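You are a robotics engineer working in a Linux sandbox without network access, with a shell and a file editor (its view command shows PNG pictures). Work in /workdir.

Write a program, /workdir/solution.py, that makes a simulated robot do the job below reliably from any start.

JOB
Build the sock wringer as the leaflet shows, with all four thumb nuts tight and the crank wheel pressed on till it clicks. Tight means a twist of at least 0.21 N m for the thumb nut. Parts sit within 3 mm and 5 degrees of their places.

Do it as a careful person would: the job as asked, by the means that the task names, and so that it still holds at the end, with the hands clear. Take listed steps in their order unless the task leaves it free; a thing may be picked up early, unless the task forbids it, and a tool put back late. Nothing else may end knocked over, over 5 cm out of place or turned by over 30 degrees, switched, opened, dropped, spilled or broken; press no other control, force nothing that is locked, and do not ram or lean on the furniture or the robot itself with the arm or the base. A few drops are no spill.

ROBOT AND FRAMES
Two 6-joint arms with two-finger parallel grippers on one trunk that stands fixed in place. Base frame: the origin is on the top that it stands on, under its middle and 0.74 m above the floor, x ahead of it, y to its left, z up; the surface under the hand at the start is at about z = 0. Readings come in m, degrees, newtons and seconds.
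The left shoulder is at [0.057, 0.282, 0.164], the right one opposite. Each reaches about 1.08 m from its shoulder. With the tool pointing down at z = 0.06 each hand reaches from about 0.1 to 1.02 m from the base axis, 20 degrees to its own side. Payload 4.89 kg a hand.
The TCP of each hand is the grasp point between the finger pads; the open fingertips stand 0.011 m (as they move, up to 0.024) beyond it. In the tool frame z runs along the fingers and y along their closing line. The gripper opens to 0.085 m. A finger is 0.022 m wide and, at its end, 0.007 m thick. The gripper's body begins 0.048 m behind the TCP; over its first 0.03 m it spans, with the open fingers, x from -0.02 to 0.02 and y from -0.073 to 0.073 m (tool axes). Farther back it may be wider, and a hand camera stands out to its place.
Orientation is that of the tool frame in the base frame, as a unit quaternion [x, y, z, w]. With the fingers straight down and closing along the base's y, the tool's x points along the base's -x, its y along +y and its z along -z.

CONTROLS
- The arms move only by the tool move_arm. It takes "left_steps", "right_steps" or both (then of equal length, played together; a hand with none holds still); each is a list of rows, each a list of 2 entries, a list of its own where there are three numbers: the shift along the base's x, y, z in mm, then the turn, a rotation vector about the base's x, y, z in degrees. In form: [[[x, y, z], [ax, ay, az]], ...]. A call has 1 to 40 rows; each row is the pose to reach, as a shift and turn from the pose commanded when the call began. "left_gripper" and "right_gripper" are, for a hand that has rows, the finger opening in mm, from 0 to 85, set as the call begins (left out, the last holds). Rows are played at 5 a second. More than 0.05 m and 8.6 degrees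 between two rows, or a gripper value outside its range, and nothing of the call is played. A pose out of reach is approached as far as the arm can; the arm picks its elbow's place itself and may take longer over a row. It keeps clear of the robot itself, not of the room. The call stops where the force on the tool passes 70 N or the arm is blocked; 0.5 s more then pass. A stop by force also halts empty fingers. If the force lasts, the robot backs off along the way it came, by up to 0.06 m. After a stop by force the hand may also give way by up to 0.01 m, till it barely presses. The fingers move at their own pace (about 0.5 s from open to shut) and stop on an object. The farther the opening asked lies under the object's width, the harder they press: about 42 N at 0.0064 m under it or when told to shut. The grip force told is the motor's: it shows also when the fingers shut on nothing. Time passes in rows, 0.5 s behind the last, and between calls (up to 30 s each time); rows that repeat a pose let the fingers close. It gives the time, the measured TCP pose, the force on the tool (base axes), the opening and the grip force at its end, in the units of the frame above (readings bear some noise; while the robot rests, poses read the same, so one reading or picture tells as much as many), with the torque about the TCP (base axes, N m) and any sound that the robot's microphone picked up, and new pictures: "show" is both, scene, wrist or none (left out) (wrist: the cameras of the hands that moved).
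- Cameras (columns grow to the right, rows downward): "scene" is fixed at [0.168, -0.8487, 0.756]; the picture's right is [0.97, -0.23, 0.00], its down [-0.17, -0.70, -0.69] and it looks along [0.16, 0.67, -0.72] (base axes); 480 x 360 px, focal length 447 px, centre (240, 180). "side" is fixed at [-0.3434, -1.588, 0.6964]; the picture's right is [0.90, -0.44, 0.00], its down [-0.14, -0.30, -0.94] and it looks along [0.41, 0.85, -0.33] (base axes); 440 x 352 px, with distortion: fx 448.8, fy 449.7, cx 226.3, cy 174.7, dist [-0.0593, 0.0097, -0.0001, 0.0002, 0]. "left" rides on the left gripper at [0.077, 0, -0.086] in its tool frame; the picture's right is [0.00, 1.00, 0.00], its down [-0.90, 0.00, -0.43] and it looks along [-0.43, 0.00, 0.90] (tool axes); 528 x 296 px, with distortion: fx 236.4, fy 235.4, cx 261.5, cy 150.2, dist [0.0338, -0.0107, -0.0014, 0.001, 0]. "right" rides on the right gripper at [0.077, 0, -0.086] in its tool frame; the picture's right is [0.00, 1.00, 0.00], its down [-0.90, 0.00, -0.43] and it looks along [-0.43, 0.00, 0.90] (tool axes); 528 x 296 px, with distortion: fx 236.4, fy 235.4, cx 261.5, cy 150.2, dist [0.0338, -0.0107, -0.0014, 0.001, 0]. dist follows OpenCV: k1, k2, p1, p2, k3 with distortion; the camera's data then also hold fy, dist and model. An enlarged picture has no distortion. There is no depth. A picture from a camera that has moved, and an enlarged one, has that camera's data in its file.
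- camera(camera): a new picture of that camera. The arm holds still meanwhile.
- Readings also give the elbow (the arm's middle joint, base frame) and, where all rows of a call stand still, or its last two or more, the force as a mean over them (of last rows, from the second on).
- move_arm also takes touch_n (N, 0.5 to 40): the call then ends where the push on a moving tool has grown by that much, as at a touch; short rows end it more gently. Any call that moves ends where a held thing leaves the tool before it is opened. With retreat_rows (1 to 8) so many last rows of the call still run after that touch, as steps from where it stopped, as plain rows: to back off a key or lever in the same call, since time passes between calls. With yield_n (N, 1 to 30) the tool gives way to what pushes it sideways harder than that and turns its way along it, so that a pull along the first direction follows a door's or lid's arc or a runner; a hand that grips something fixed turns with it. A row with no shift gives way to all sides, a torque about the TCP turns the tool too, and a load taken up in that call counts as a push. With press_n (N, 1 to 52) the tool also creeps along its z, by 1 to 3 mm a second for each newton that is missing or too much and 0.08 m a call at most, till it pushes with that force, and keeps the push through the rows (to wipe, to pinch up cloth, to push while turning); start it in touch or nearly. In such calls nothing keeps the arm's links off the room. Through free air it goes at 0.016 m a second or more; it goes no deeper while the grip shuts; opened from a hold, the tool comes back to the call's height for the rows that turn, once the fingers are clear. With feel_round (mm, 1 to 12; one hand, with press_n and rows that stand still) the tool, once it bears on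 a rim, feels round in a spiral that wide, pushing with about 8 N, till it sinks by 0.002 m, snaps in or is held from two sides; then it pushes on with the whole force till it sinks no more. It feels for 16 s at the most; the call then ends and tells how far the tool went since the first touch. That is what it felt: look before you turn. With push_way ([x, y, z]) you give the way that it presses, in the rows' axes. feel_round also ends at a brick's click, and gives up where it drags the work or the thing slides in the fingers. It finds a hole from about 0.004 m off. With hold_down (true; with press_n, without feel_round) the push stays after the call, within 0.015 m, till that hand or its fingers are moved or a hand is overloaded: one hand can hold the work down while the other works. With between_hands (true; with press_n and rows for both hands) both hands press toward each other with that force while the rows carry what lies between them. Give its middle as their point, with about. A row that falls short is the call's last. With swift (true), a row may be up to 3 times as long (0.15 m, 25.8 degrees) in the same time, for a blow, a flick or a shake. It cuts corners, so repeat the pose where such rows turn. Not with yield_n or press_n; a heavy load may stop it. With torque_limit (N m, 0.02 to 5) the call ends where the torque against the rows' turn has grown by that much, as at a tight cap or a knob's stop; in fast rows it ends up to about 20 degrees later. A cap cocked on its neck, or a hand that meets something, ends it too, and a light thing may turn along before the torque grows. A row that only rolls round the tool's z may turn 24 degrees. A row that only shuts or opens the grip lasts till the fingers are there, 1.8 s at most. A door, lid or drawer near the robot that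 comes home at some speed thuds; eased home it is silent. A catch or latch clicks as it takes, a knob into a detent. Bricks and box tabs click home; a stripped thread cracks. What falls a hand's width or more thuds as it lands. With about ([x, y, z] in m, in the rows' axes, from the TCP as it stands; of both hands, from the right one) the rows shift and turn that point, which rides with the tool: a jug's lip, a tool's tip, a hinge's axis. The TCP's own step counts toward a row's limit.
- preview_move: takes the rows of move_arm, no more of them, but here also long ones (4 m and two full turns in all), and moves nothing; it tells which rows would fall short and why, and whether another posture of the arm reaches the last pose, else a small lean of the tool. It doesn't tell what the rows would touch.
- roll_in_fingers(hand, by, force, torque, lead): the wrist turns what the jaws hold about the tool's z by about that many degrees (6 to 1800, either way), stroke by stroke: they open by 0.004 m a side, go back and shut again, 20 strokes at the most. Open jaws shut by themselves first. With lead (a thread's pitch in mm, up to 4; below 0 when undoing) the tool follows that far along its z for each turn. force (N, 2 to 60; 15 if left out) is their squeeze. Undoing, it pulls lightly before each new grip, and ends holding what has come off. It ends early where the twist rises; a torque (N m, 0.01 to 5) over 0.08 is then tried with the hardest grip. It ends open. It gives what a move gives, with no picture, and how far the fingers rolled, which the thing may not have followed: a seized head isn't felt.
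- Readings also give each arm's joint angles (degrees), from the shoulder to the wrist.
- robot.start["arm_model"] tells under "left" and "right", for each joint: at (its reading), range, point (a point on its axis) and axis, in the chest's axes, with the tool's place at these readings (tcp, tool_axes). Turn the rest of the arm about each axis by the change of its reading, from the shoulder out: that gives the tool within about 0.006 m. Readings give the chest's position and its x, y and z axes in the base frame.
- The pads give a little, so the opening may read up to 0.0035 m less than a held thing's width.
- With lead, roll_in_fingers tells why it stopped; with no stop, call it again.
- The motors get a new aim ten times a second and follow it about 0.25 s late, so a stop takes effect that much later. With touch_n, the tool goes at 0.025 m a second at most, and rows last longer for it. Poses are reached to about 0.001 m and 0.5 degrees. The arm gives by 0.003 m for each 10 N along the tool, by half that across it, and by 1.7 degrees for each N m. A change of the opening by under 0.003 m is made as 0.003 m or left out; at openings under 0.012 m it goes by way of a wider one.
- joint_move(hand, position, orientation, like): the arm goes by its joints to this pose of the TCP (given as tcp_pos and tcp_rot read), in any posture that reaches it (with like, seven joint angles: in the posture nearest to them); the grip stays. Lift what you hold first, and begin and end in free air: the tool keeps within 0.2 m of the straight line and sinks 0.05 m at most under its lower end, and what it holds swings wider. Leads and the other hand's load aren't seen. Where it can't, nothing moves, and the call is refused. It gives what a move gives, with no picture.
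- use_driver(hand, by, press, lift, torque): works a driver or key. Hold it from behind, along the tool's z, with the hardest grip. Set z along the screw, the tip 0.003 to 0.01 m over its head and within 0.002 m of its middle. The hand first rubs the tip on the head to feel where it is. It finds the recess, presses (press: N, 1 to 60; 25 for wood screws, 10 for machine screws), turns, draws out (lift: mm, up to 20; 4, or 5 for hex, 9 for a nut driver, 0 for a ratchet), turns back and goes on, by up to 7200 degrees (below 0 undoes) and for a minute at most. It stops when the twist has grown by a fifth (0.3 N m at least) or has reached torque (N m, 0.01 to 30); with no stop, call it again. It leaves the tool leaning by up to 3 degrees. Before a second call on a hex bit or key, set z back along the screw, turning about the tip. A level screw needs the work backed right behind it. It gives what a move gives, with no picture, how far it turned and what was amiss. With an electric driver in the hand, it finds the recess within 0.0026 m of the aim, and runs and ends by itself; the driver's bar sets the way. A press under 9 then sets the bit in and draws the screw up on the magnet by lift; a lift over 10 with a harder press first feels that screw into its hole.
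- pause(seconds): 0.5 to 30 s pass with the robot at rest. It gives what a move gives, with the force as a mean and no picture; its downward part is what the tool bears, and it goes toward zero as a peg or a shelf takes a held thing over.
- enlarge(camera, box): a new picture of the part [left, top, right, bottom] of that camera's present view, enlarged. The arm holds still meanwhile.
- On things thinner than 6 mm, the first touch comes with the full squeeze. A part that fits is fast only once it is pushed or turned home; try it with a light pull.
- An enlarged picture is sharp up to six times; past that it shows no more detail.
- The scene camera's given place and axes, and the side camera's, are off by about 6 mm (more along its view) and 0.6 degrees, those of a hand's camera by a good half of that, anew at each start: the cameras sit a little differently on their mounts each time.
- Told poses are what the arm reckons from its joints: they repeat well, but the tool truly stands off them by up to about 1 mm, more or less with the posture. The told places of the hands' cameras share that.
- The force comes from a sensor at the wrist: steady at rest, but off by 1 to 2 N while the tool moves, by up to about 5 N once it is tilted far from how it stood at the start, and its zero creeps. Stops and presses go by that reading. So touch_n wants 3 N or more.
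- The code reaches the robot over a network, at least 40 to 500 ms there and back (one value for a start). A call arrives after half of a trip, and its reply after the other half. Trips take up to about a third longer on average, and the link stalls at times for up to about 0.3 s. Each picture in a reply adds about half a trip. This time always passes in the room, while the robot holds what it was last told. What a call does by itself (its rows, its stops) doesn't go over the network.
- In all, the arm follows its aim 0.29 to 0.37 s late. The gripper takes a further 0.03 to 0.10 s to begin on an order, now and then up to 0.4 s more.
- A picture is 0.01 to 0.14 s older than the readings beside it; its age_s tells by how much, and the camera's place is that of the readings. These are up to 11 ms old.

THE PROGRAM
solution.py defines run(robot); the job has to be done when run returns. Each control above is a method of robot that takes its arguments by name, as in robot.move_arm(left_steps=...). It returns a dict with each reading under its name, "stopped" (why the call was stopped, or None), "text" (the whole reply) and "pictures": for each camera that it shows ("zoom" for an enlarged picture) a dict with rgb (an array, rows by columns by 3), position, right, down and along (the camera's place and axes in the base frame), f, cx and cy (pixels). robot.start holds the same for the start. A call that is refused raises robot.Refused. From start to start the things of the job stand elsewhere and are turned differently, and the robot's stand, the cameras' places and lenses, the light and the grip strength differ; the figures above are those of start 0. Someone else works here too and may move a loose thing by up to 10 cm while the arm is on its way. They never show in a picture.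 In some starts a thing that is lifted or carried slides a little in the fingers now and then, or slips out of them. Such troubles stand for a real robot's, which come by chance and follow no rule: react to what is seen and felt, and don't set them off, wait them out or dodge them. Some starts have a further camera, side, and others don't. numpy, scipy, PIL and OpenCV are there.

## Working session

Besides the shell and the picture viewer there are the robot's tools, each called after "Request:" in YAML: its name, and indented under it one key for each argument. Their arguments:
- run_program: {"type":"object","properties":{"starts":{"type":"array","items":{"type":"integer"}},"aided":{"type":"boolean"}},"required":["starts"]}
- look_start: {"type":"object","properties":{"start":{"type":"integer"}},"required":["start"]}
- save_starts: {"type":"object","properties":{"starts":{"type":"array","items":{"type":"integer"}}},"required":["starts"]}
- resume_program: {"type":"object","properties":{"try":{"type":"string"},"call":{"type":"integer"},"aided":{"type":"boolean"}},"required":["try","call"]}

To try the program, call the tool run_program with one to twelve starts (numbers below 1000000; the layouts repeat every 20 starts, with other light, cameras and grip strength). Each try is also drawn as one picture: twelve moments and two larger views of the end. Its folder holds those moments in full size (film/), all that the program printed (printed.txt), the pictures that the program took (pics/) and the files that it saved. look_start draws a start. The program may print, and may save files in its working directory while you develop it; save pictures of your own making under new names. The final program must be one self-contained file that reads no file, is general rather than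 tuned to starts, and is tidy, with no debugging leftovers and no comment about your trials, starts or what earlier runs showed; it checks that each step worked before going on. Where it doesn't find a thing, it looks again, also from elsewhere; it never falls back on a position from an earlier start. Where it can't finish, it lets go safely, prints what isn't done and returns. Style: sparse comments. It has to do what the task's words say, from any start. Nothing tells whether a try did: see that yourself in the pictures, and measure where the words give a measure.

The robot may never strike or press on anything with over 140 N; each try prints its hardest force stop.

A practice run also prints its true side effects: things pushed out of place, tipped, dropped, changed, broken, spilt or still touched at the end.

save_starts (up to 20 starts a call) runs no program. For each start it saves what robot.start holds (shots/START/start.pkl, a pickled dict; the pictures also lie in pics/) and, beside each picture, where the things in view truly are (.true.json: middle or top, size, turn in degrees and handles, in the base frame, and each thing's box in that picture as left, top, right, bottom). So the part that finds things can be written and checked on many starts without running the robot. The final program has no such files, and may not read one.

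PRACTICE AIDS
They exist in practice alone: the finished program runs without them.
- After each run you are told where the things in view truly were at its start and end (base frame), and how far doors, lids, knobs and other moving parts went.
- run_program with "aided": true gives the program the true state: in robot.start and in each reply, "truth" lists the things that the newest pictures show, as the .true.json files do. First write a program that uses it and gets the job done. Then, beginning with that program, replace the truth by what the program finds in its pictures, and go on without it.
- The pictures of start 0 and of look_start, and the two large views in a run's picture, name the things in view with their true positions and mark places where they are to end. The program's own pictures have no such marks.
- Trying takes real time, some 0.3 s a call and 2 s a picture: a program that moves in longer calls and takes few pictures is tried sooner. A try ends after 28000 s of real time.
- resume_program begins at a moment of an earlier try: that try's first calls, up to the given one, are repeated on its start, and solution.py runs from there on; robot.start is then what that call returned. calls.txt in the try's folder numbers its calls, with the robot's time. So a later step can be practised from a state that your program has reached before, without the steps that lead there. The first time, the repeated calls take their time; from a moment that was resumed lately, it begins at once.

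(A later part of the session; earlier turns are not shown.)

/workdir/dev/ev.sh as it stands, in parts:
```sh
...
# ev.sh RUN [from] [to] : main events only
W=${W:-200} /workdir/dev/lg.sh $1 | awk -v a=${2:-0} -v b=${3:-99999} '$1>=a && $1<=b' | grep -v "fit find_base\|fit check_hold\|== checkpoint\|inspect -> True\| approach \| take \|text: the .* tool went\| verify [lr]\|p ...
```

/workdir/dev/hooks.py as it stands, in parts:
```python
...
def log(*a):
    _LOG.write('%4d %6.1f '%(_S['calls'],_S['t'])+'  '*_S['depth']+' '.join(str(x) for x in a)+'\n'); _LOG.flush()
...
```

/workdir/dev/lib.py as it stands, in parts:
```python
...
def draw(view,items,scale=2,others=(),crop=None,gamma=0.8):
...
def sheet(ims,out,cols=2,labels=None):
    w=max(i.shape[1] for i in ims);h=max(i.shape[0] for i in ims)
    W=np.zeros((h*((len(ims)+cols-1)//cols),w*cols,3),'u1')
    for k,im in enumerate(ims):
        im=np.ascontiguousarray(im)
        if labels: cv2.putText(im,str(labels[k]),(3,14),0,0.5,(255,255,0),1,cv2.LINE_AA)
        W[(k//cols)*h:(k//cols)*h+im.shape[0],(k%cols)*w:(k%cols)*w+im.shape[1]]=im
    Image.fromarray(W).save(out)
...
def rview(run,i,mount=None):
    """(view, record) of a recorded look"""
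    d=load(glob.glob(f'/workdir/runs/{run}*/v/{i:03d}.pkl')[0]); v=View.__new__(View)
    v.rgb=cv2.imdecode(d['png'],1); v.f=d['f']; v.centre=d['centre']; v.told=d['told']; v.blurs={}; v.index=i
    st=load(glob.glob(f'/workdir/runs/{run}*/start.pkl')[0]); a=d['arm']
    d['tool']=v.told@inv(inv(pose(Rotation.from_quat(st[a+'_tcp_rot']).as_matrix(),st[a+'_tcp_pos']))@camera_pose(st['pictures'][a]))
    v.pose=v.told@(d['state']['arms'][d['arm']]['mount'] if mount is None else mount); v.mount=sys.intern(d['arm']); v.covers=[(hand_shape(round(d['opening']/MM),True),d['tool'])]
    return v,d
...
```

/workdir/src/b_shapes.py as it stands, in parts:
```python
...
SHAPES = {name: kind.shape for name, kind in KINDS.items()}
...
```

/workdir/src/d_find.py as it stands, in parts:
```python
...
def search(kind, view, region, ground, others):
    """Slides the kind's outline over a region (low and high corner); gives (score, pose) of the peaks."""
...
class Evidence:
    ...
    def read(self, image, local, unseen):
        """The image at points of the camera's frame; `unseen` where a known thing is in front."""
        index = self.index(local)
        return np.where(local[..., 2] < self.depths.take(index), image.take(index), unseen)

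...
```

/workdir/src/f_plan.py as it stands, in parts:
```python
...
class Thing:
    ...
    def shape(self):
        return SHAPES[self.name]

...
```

View /workdir/pics/a.png

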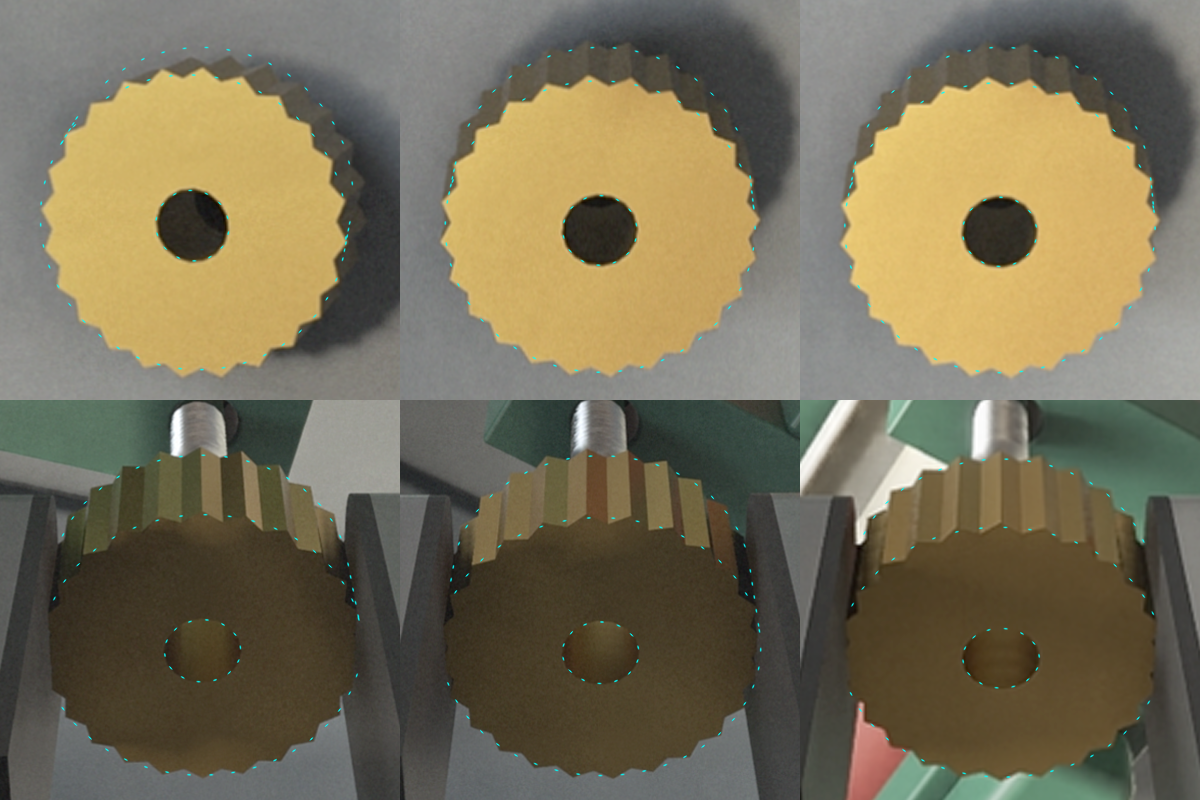

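```bash
cd /workdir; for r in runs/030*; do grep -A1 "fit check_hold" $r/log.txt | grep -v '^--' | paste - - | sed 's/  */ /g' | awk -v r=${r#runs/030_start} '{for(i=1;i<=NF;i++) if($i=="sup") s=$(i+1); if(s<0.37 || (s<0.6 && $5!="spring" && $5!="nut")) print r,$0}' | sed 's/fit check_hold//; s/ d\[[^h]*hold/ hold/'; done; cat > dev/t56.py <<'EOF'
exec(open('/workdir/dev/lib.py').read())
import re
ims=[];L=[]
for r in sorted(glob.glob('runs/030*')):
    for l in open(r+'/log.txt'):
        m=re.search(r'fit check_hold (.*) \[(\d+)\] sup ([\d.]+)',l)
        if m and (float(m[3])<0.37 and m[1]!='nut' or float(m[3])<0.6 and m[1] not in('spring','nut')):
            v,d=rview(r[5:],int(m[2])); a=d['state']['arms'][d['arm']]; n,T,_=d['state']['things'][a['held']]
            s=330/max(v.rgb.shape[0],0.6*v.rgb.shape[1]); im=draw(v,[(SHAPES[n],T)],s); c=im.shape[1]//2
            ims.append(im[:330,max(c-200,0):c+200]); L.append(r[14:]+' '+n+' '+m[3])
sheet(ims,'pics/a.png',4,L)
EOF
python3 dev/t56.py
```

```text
41  838 1233.9  nut [127] sup 0.24 n75 hold d[ 0.66 -0.95 -1.45] r[-0.14 0.85 0. ]
41  871 1288.2  nut [131] sup 0.29 n56 hold d[-0.07 -0.15 2.51] r[ 0.07 -0.74 0.03]
42  485 766.4  spring [77] sup 0.36 n41 hold d[-0.2 0.03 -0.03] r[-0.1 0.18 0. ]
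44  67 101.1  tray [10] sup 0.44 n79 hold d[-0.51 -0.17 2.85] r[ 0.01 -0.05 -0.16]
44  250 372.9  block [39] sup 0.56 n115 hold d[-1.11 -0.31 2.15] r[ 0.05 -0.11 -0.02]
44  483 725.2  spring [77] sup 0.36 n33 hold d[-1.23 0.87 1.83] r[0.01 0.3 0.04]
46  67 116.9  tray [10] sup 0.54 n79 hold d[-0.84 -0.26 1.65] r[ 0.02 -1.22 0.12]
46  256 436.8  block [39] sup 0.43 n68 hold d[-1.42 -0.03 0.12] r[ 0.34 0.17 -0.3 ]
46  282 484.4  block [42] sup 0.29 n117 hold d[-0.17 1.34 -0.43] r[0.18 0.06 0.03]
46  358 618.3  plate [54] sup 0.19 n115 hold d[-0.89 -0.07 -0.53] r[-0.01 0.65 0.06]
46  512 883.5  spring [79] sup 0.19 n31 hold d[-1.05 -0. 3.81] r[-0.01 -0.07 -0.01]
46  736 1287.7  crank [108] sup 0.38 n88 hold d[-0.98 -0.63 -0.35] r[ 0.01 0. -0.2 ]
53  716 1310.4  nut [112] sup 0.32 n74 hold d[ 2.02 -0.75 -0.82] r[-0.09 0.28 0.02]
55  585 780.5  spring [92] sup 0.33 n38 hold d[-1.9 0.29 1.7 ] r[0.02 0.99 0. ]
```

View /workdir/pics/a.png

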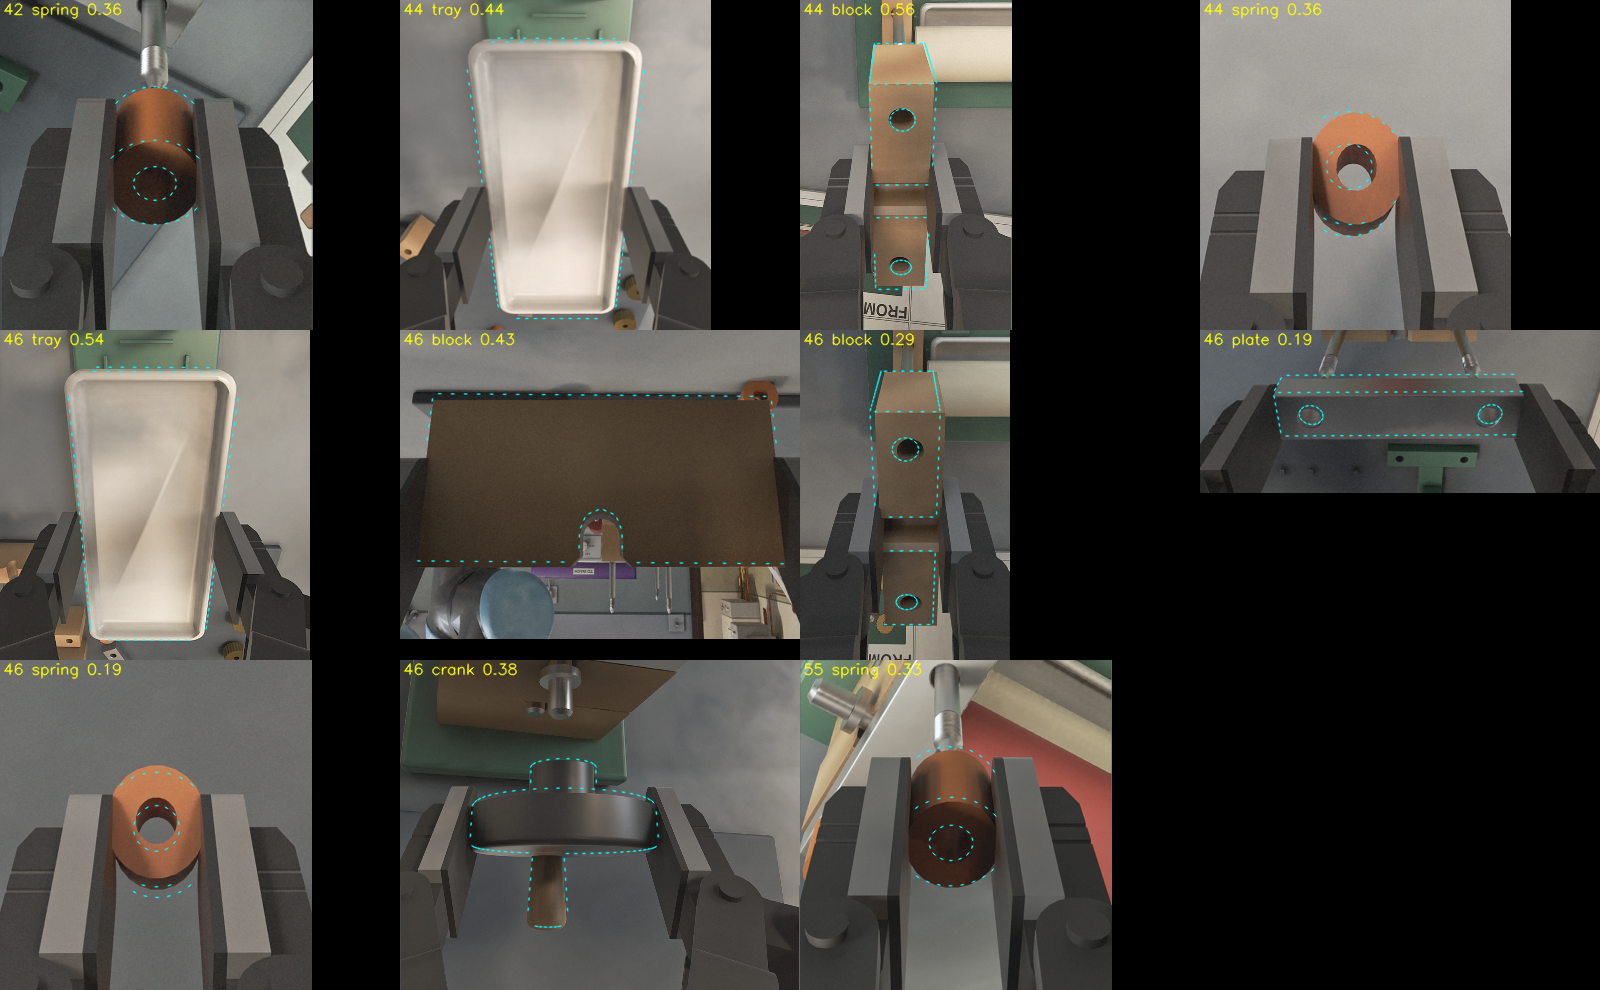

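```bash
cd /workdir && wc -l src/*.py && cat src/a_geometry.py src/b_shapes.py
```

```text
   122 src/a_geometry.py
   325 src/b_shapes.py
   219 src/c_fit.py
   245 src/d_find.py
   291 src/e_arm.py
   357 src/f_plan.py
   266 src/g_bench.py
   445 src/h_job.py
  2270 total
"""Builds the sock wringer: finds each part by fitting its model to the hand cameras'
pictures, plans a clear grasp, sets the part in its place and checks that it sits."""
import collections
import functools
import itertools
from contextlib import suppress
from dataclasses import dataclass, field

import cv2
import numpy as np
from scipy import ndimage
from scipy.spatial import cKDTree
from scipy.spatial.transform import Rotation

cv2.setNumThreads(1)

MM = 0.001
EX, EY, EZ = np.eye(3)


class Failure(Exception):
    """A step did not work."""


class Stop(Exception):
    """The job cannot be finished."""


# ---------------------------------------------------------------- poses

def unit(v):
    v = np.asarray(v, float)
    return v / np.maximum(np.linalg.norm(v, axis=-1, keepdims=True), 1e-12)


def pose(rot=None, at=(0, 0, 0)):
    T = np.eye(4)
    if rot is not None:
        T[:3, :3] = rot
    T[:3, 3] = at
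    return T


def rotation(vector):
    return cv2.Rodrigues(np.asarray(vector, float))[0]


def rotvec(R):
    return Rotation.from_matrix(R[:3, :3]).as_rotvec()


def turn(axis, degrees):
    return pose(rotation(unit(axis) * np.radians(degrees)))


def shift(x=0.0, y=0.0, z=0.0):
    return pose(at=(x, y, z))


def inv(T):
    return pose(T[:3, :3].T, -T[:3, :3].T @ T[:3, 3])


def apply(T, points):
    return np.asarray(points) @ T[:3, :3].T + T[:3, 3]


def moved(T, by):
    return pose(T[:3, :3], T[:3, 3] + by)


def placed(T, at):
    return pose(T[:3, :3], at)


def nudged(T, step):
    """T shifted by step[:3] and turned about its own origin by step[3:]."""
    return pose(rotation(step[3:]) @ T[:3, :3], T[:3, 3] + step[:3])


def blend(A, B, t):
    return nudged(A, t * np.r_[B[:3, 3] - A[:3, 3], rotvec(B @ inv(A))])


def distance(A, B):
    return float(np.linalg.norm(A[:3, 3] - B[:3, 3]))


def angle(a, b):
    return float(np.degrees(np.arccos(np.clip(unit(a) @ unit(b), -1, 1))))


def tilt(T):
    """How far a tool pose is from pointing straight down."""
    return float(np.degrees(np.arccos(np.clip(-T[2, 2], -1, 1))))


def twist(A, B):
    trace = np.sum(A[:3, :3] * B[:3, :3])
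    return float(np.degrees(np.arccos(np.clip((trace - 1) / 2, -1, 1))))


def heading(v):
    return float(np.degrees(np.arctan2(v[1], v[0])))


def aligning(a, b):
    """The least turn that takes direction a to direction b."""
    axis = np.cross(a, b)
    if np.linalg.norm(axis) < 1e-9:
        axis = np.cross(a, EX if abs(unit(a)[0]) < 0.9 else EY)
    return turn(axis, angle(a, b))


def frame(y, z, at=(0, 0, 0)):
    z = unit(z)
    y = unit(y - z * (z @ y))
    return pose(np.column_stack([np.cross(y, z), y, z]), at)


DOWN = frame(EY, -EZ)

# ---------------------------------------------------------------- models of the parts

class Shape:
    """Boxes and upright cylinders, with the edges that show in a picture. Built in mm."""

    def __init__(self, step):
        self.step = step
        self.boxes, self.drums, self.outlines = [], [], []
        self.rows, self.skin_rows = [], []

    def line(self, a, b, n1, n2=None, weight=1.0, fillet=0.0):
        a, b = np.array(a, float), np.array(b, float)
        count = max(2, round(np.linalg.norm(b - a) / self.step))
        n2 = n1 if n2 is None else n2
        for t in (np.arange(count) + 0.5) / count:
            self.rows.append([*(a + t * (b - a)) * MM, *unit(b - a), *n1, *n2, weight, fillet * MM])

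    def ring(self, centre, radius, face, wall=True, weight=1.0, fillet=0.0):
        count = max(14, round(2 * np.pi * radius / self.step))
        for a in np.arange(count) * 2 * np.pi / count:
            out = np.array([np.cos(a), np.sin(a), 0])
            self.rows.append([*(centre + radius * out) * MM, *np.cross(EZ, out), *face * EZ,
                              *(out if wall else face * EZ), weight, fillet * MM])

    def box(self, centre, size, edges=True, skin=True, fillet=0.0):
        centre, half = np.array(centre, float), np.array(size, float) / 2
        self.boxes.append((centre * MM, half * MM))
        axes = np.eye(3)
        for i, j, k in ((0, 1, 2), (1, 2, 0), (2, 0, 1)):
            for s, t in itertools.product((-1, 1), repeat=2):
                mid = centre + s * half * axes[j] + t * half * axes[k]
                if edges:
                    run = (half[i] - fillet) * axes[i]
                    self.line(mid - run, mid + run, s * axes[j], t * axes[k], fillet=fillet)
            if skin:
                for s, u, v in itertools.product((-1, 1), self.spread(half[j]), self.spread(half[k])):
                    point = centre + s * half * axes[i] + u * axes[j] + v * axes[k]
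                    self.skin_rows.append([*point * MM, *s * axes[i]])

    def drum(self, x, y, z0, z1, radius, rims=(True, True), skin=True, sides=True, fillet=0.0):
        self.drums.append((np.array([x, y, (z0 + z1) / 2]) * MM, radius * MM, (z1 - z0) / 2 * MM))
        for z, face, drawn in ((z0, -1, rims[0]), (z1, 1, rims[1])):
            if drawn:
                self.ring(np.array([x, y, z]), radius, face, fillet=fillet)
        if sides:
            self.outline(x, y, z0 + fillet, z1 - fillet, radius, radius)
        if skin:
            for a in np.radians(np.arange(0, 360, 30)):
                out = np.array([np.cos(a), np.sin(a), 0])
                for z in self.spread((z1 - z0) / 2):
                    self.skin_rows.append([*([x, y, (z0 + z1) / 2 + z] + radius * out) * MM, *out])
                for (z, face), r in itertools.product(((z0, -1), (z1, 1)), (0.6, 0.8)):
                    self.skin_rows.append([*([x, y, z] + r * radius * out) * MM, *face * EZ])

    def outline(self, x, y, z0, z1, r0, r1, weight=1.0):
        count = max(2, round((z1 - z0) / self.step))
        for t in (np.arange(count) + 0.5) / count:
            self.outlines.append([x * MM, y * MM, (z0 + t * (z1 - z0)) * MM, (r0 + t * (r1 - r0)) * MM,
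                                  (r1 - r0) / (z1 - z0), weight])

    def holes(self, places, heights, radius, weight=1.0):
        for (x, y), (z, face) in itertools.product(places, zip(heights, (-1, 1))):
            self.ring(np.array([x, y, z]), radius, face, wall=False, weight=weight)

    def spread(self, half):
        count = max(2, round(half / self.step))
        return ((np.arange(count) + 0.5) / count * 2 - 1) * half

    def done(self, spacing=3 * MM):
        self.rows = np.array(self.rows).reshape(-1, 14)
        self.outlines = np.array(self.outlines).reshape(-1, 6)
        skin = np.array(self.skin_rows).reshape(-1, 6)
        self.skin, self.skin_normals = skin[:, :3], skin[:, 3:]
        cloud = []
        for centre, half in self.boxes:
            grid = np.stack(np.meshgrid(*[np.linspace(-h, h, int(2 * h / spacing) + 2) for h in half]), -1)
            grid = grid.reshape(-1, 3)
            cloud.append(centre + grid[(np.abs(grid) > half - 1e-6).any(1)])
        for centre, radius, half in self.drums:
            heights = np.linspace(-half, half, int(2 * half / spacing) + 2)
            radii = np.linspace(0, radius, int(radius / spacing) + 2)[:-1]
            for r, z in [(radius, z) for z in heights] + list(itertools.product(radii, (-half, half))):
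                a = np.linspace(0, 2 * np.pi, int(2 * np.pi * r / spacing) + 2, endpoint=False)
                cloud.append(centre + np.column_stack([r * np.cos(a), r * np.sin(a), np.full(len(a), z)]))
        self.cloud = np.vstack(cloud)
        self.reach = np.linalg.norm(self.cloud, axis=1).max()
        self.low, self.high = self.cloud.min(0), self.cloud.max(0)
        return self

    def depth(self, points):
        """Signed distance of points (own frame) from the surface."""
        best = np.full(points.shape[:-1], np.inf)
        x, y, z = np.moveaxis(points, -1, 0)
        for centre, half in self.boxes:
            a, b, c = np.abs(x - centre[0]) - half[0], np.abs(y - centre[1]) - half[1], np.abs(z - centre[2]) - half[2]
            outside = np.sqrt(np.maximum(a, 0) ** 2 + np.maximum(b, 0) ** 2 + np.maximum(c, 0) ** 2)
            best = np.minimum(best, outside + np.minimum(np.maximum(np.maximum(a, b), c), 0))
        for centre, radius, half in self.drums:
            a, b = np.hypot(x - centre[0], y - centre[1]) - radius, np.abs(z - centre[2]) - half
            best = np.minimum(best, np.hypot(np.maximum(a, 0), np.maximum(b, 0)) + np.minimum(np.maximum(a, b), 0))
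        return best

    def hides(self, points, eye, grow):
        """Which points (own frame) are hidden from the eye by this shape, grown by a margin."""
        ray = eye - points
        ray = np.where(np.abs(ray) < 1e-9, 1e-9, ray)
        hidden = np.zeros(len(points), bool)
        for centre, half in self.boxes:
            a, b = (centre - half - grow - points) / ray, (centre + half + grow - points) / ray
            hidden |= np.maximum(np.minimum(a, b).max(1), 0) < np.minimum(np.maximum(a, b).min(1), 1)
        for centre, radius, half in self.drums:
            p = points - centre
            qa = ray[:, 0] ** 2 + ray[:, 1] ** 2
            mid = -(p[:, 0] * ray[:, 0] + p[:, 1] * ray[:, 1]) / qa
            square = mid ** 2 - (p[:, 0] ** 2 + p[:, 1] ** 2 - (radius + grow) ** 2) / qa
            root = np.sqrt(np.maximum(square, 0))
            a, b = (-half - grow - p[:, 2]) / ray[:, 2], (half + grow - p[:, 2]) / ray[:, 2]
            near = np.maximum(np.maximum(np.minimum(a, b), mid - root), 0)
            hidden |= near < np.minimum(np.minimum(np.maximum(a, b), mid + root), 1)
        return hidden

    def edges(self, eye):
        """Points, tangents and weights of the edges seen from the eye."""
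        rows = self.rows
        sight = unit(eye - rows[:, :3])
        f1, f2 = np.sum(sight * rows[:, 6:9], 1), np.sum(sight * rows[:, 9:12], 1)
        outer = np.minimum(f1, f2) < 0.06
        # An inner edge right beside the outline can't be told from it.
        seen = (np.maximum(f1, f2) > 0.06) & (outer | (np.minimum(f1, f2) > 0.1))
        points, weights = rows[:, :3], rows[:, 12]
        if rows[:, 13].any():
            both = rows[:, 6:9] + rows[:, 9:12]
            out = unit(np.cross(rows[:, 3:6], sight))
            out *= np.sign(np.sum(out * both, 1))[:, None]
            points = points + rows[:, 13:] * (np.where(outer[:, None], out, unit(both)) - both)
            weights = weights * np.where(outer | (rows[:, 13] < 0.6 * MM), 1, 0.15)
        found = [np.column_stack([points, rows[:, 3:6], weights, rows[:, :3]])[seen]]
        lines = self.outlines
        if len(lines):
            away = eye - lines[:, :3]
            span = np.hypot(away[:, 0], away[:, 1])
            ratio = (lines[:, 3] + lines[:, 4] * away[:, 2]) / np.maximum(span, 1e-9)
            seen = (np.abs(ratio) < 0.9) & (span > 0.2 * np.abs(away[:, 2]))
            for side in (-1, 1):
                a = np.arctan2(away[:, 1], away[:, 0]) + side * np.arccos(np.clip(ratio, -1, 1))
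                out = np.column_stack([np.cos(a), np.sin(a), 0 * a])
                points = lines[:, :3] + lines[:, 3:4] * out
                found.append(np.column_stack([points, unit(EZ + lines[:, 4:5] * out), lines[:, 5], points])[seen])
        found = np.vstack(found)
        if len(self.boxes) + len(self.drums) > 1:
            found = found[~self.hides(found[:, 7:], eye, -0.3 * MM)]
        return found[:, :3], found[:, 3:6], found[:, 6]


class Group:
    """Several shapes, each with its pose, that are fitted as one."""

    def __init__(self, members):
        self.members = members

    def edges(self, eye):
        found = []
        for shape, T in self.members:
            points, tangents, weights = shape.edges(apply(inv(T), eye))
            rows = np.column_stack([apply(T, points), tangents @ T[:3, :3].T, weights])
            for other, U in self.members:
                if U is not T:
                    rows = rows[~other.hides(apply(inv(U), rows[:, :3]), apply(inv(U), eye), 0.4 * MM)]
            found.append(rows)
        found = np.vstack(found)
        return found[:, :3], found[:, 3:6], found[:, 6]


STUD_X, STUD_Y, STUD_TOP, LEDGE, DECK, BOARD, HANDLE_FOOT = 80, 29, 139, 125, 16, 8, 126


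def make_base():
    s = Shape(4)
    s.box((0, 0, 10), (220, 110, 12), fillet=3.4)
    for x, y in itertools.product((-STUD_X, STUD_X), (-STUD_Y, STUD_Y)):
        s.drum(x, y, 0, STUD_TOP, 3, rims=(False, False), skin=False, sides=False)
        s.outline(x, y, DECK + 5, LEDGE - 2, 3, 3)
    for x, y in itertools.product((-49, 49), (-31, 31)):
        s.box((x, y, DECK + 2), (20, 3, 4), edges=False, skin=False)
    return s.done()


def make_block():
    s = Shape(3)
    top, notch, mouth = 18.5, 4.6, 6.5
    s.box((0, 0, -5.5), (80, 18, 26), edges=False)
    for side in (-1, 1):
        s.box((side * 23, 0, 0), (34, 18, 37), edges=False)
        for face in (-1, 1):
            y, out = face * 9, face * EY
            s.line((side * mouth, y, top), (side * 40, y, top), out, EZ)
            s.line((side * 40, y, -top), (side * 40, y, top), out, side * EX)
            s.line((side * 40, -9, face * top), (side * 40, 9, face * top), face * EZ, side * EX)
            s.line((0, y, -top), (side * 40, y, -top), out, -EZ)
            s.line((side * notch, y, top - 6.4), (side * notch, y, top - 2), out)
            for a, b in ((0, 45), (45, 90)):
                s.line(*[(side * notch * np.sin(t), y, top - 6.4 - notch * np.cos(t)) for t in np.radians([a, b])], out)
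        s.line((side * mouth, -9, top), (side * mouth, 9, top), EZ, weight=0.5)
    s.holes([(-STUD_Y, 0), (STUD_Y, 0)], (-top, top), 3.5)
    return s.done()


def make_plate():
    s = Shape(3)
    s.box((0, 0, 0), (80, 18, 10), fillet=0.58)
    s.holes([(-STUD_Y, 0), (STUD_Y, 0)], (-5, 5), 3.8)
    return s.done()


def make_spring():
    s = Shape(2)
    s.drum(0, 0, -8, 8, 8.9)
    s.holes([(0, 0)], (-8, 8), 3.55)
    return s.done()


def make_nut():
    s = Shape(2)
    s.drum(0, 0, -2.5, 7.5, 13.6)
    s.drum(0, 0, -7.5, -2.5, 7, rims=(True, False), skin=False)
    s.holes([(0, 0)], (-7.5, 7.5), 3.25, weight=3)
    return s.done()


def make_roller(driven):
    s = Shape(4)
    end = 107 if driven else 91
    s.drum(0, 0, -69, 69, 17.9, fillet=1.8)
    s.drum(0, 0, -91, end, 4, rims=(False, False), skin=False, sides=False)
    s.outline(0, 0, -89, end - 2, 3.8, 3.8, 0.5)
    for z, face in ((-91, -1), (end, 1)):
        s.ring(np.array([0, 0, z]), 3.8, face, weight=0.5, fillet=1.5)
    if driven:
        s.drum(0, 0, 91.5, 94.5, 7, skin=False)
    return s.done()


def make_bridge():
    s = Shape(4)
    for side in (-1, 1):
        s.box((side * STUD_X, 0, 0), (18, 80, 10))
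        for face in (-1, 1):
            s.line((-71, side * 11, face * 5), (71, side * 11, face * 5), side * EY, face * EZ)
    s.box((0, 0, 0), (150, 22, 10), edges=False)
    s.box((0, 0, 9), (100, 16, 16), fillet=2)
    s.holes(list(itertools.product((-STUD_X, STUD_X), (-STUD_Y, STUD_Y))), (-5, 5), 3.6)
    return s.done()


def make_tray():
    s = Shape(4)
    s.box((0, 0, 0), (128, 56, 10), edges=False)
    for side, face in itertools.product((-1, 1), repeat=2):
        s.line((-57, side * 28, face * 5), (57, side * 28, face * 5), side * EY, face * EZ, fillet=0.8)
        s.line((side * 64, -21, face * 5), (side * 64, 21, face * 5), side * EX, face * EZ, fillet=0.8)
    return s.done()


def make_crank():
    s = Shape(3)
    s.drum(0, 0, -6, 6, 26.9, fillet=1.3)
    s.drum(0, 0, -18, -6, 10, rims=(True, False), skin=False)
    s.drum(18, 0, 6, 28.3, 5.3, rims=(False, False), skin=False, sides=False)
    s.outline(18, 0, 7, 25, 5.2, 6.3, 2)
    s.ring(np.array([18, 0, 28.3]), 6.3, 1, weight=2, fillet=3)
    return s.done()


def make_board(length, width):
    s = Shape(12)
    s.box((0, 0, 0), (length, width, BOARD))
    return s.done(0.05)


def make_leaflet():
    s = Shape(12)
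    s.box((0, 0, 0), (2, 420, 297))
    s.done(0.05)
    s.boxes.append((np.array([0.06, 0, -0.06]), np.array([0.06, 0.21, 0.1])))
    return s


@dataclass
class Kind:
    """A kind of thing. Its tint is a middle and a spread (see View.tints); its rests are the
    ways it can lie: axis and degrees of tilt, and the span of headings that look different.
    Its flip turns it over into a pose that is easily mistaken for it."""
    shape: Shape
    count: int
    tint: tuple
    rests: list
    round: bool = False
    flip: np.ndarray = None


OVER = turn(EX, 180)
GREEN = ((-0.28, -0.17, -0.3), (0.19, 0.13, 1.5))
SLATE = ((-0.02, 0.03, -0.4), (0.07, 0.07, 0.5))
KINDS = {
    "leaflet": Kind(make_leaflet(), 1, ((0.05, -0.07, 0.6), (0.12, 0.12, 0.55)), [(EY, 30, 20)]),
    "base": Kind(make_base(), 1, GREEN, [(EX, 0, 180)]),
    "parts board": Kind(make_board(300, 250), 1, SLATE, [(EX, 0, 180)]),
    "roller board": Kind(make_board(320, 250), 1, SLATE, [(EX, 0, 180)]),
    "drive roller": Kind(make_roller(True), 1, ((0.7, -0.09, -0.5), (0.35, 0.16, 1.5)), [(EY, 90, 360)], True, OVER),
    "lower roller": Kind(make_roller(False), 1, ((0.11, -0.2, 0.1), (0.09, 0.11, 1.2)), [(EY, 90, 180)], True),
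    "bridge": Kind(make_bridge(), 1, GREEN, [(EX, 0, 180)], False, OVER),
    "tray": Kind(make_tray(), 1, ((0.04, -0.04, 0.6), (0.09, 0.09, 0.55)), [(EX, 0, 180)]),
    "block": Kind(make_block(), 4, ((0.26, -0.35, 0), (0.16, 0.15, 2)), [(EX, 0, 180), (EX, 90, 360)], False, OVER),
    "crank": Kind(make_crank(), 1, ((0.01, 0, -0.9), (0.09, 0.09, 0.8)),
                  [(EX, 0, 360)] + [(turn(EZ, spin)[:3, 1], 36, 360) for spin in range(0, 360, 72)], False, OVER),
    "nut": Kind(make_nut(), 4, ((0.17, -0.6, 0), (0.2, 0.33, 2)),
                [(EY, 0, 1), (EY, 40, 360), (EY, 180, 1)], True, shift(z=5 * MM) @ OVER),
    "spring": Kind(make_spring(), 4, ((0.6, -0.53, -0.3), (0.27, 0.25, 2)),
                   [(EY, 0, 1), (EY, 30, 360), (EY, 90, 180)], True),
    "plate": Kind(make_plate(), 2, ((0.03, -0.02, 0.3), (0.13, 0.13, 1.2)), [(EX, 0, 180)]),
}
SHAPES = {name: kind.shape for name, kind in KINDS.items()}
BOARDS = ("roller board", "parts board")
FIXTURES = ("leaflet", "base", *BOARDS)
```

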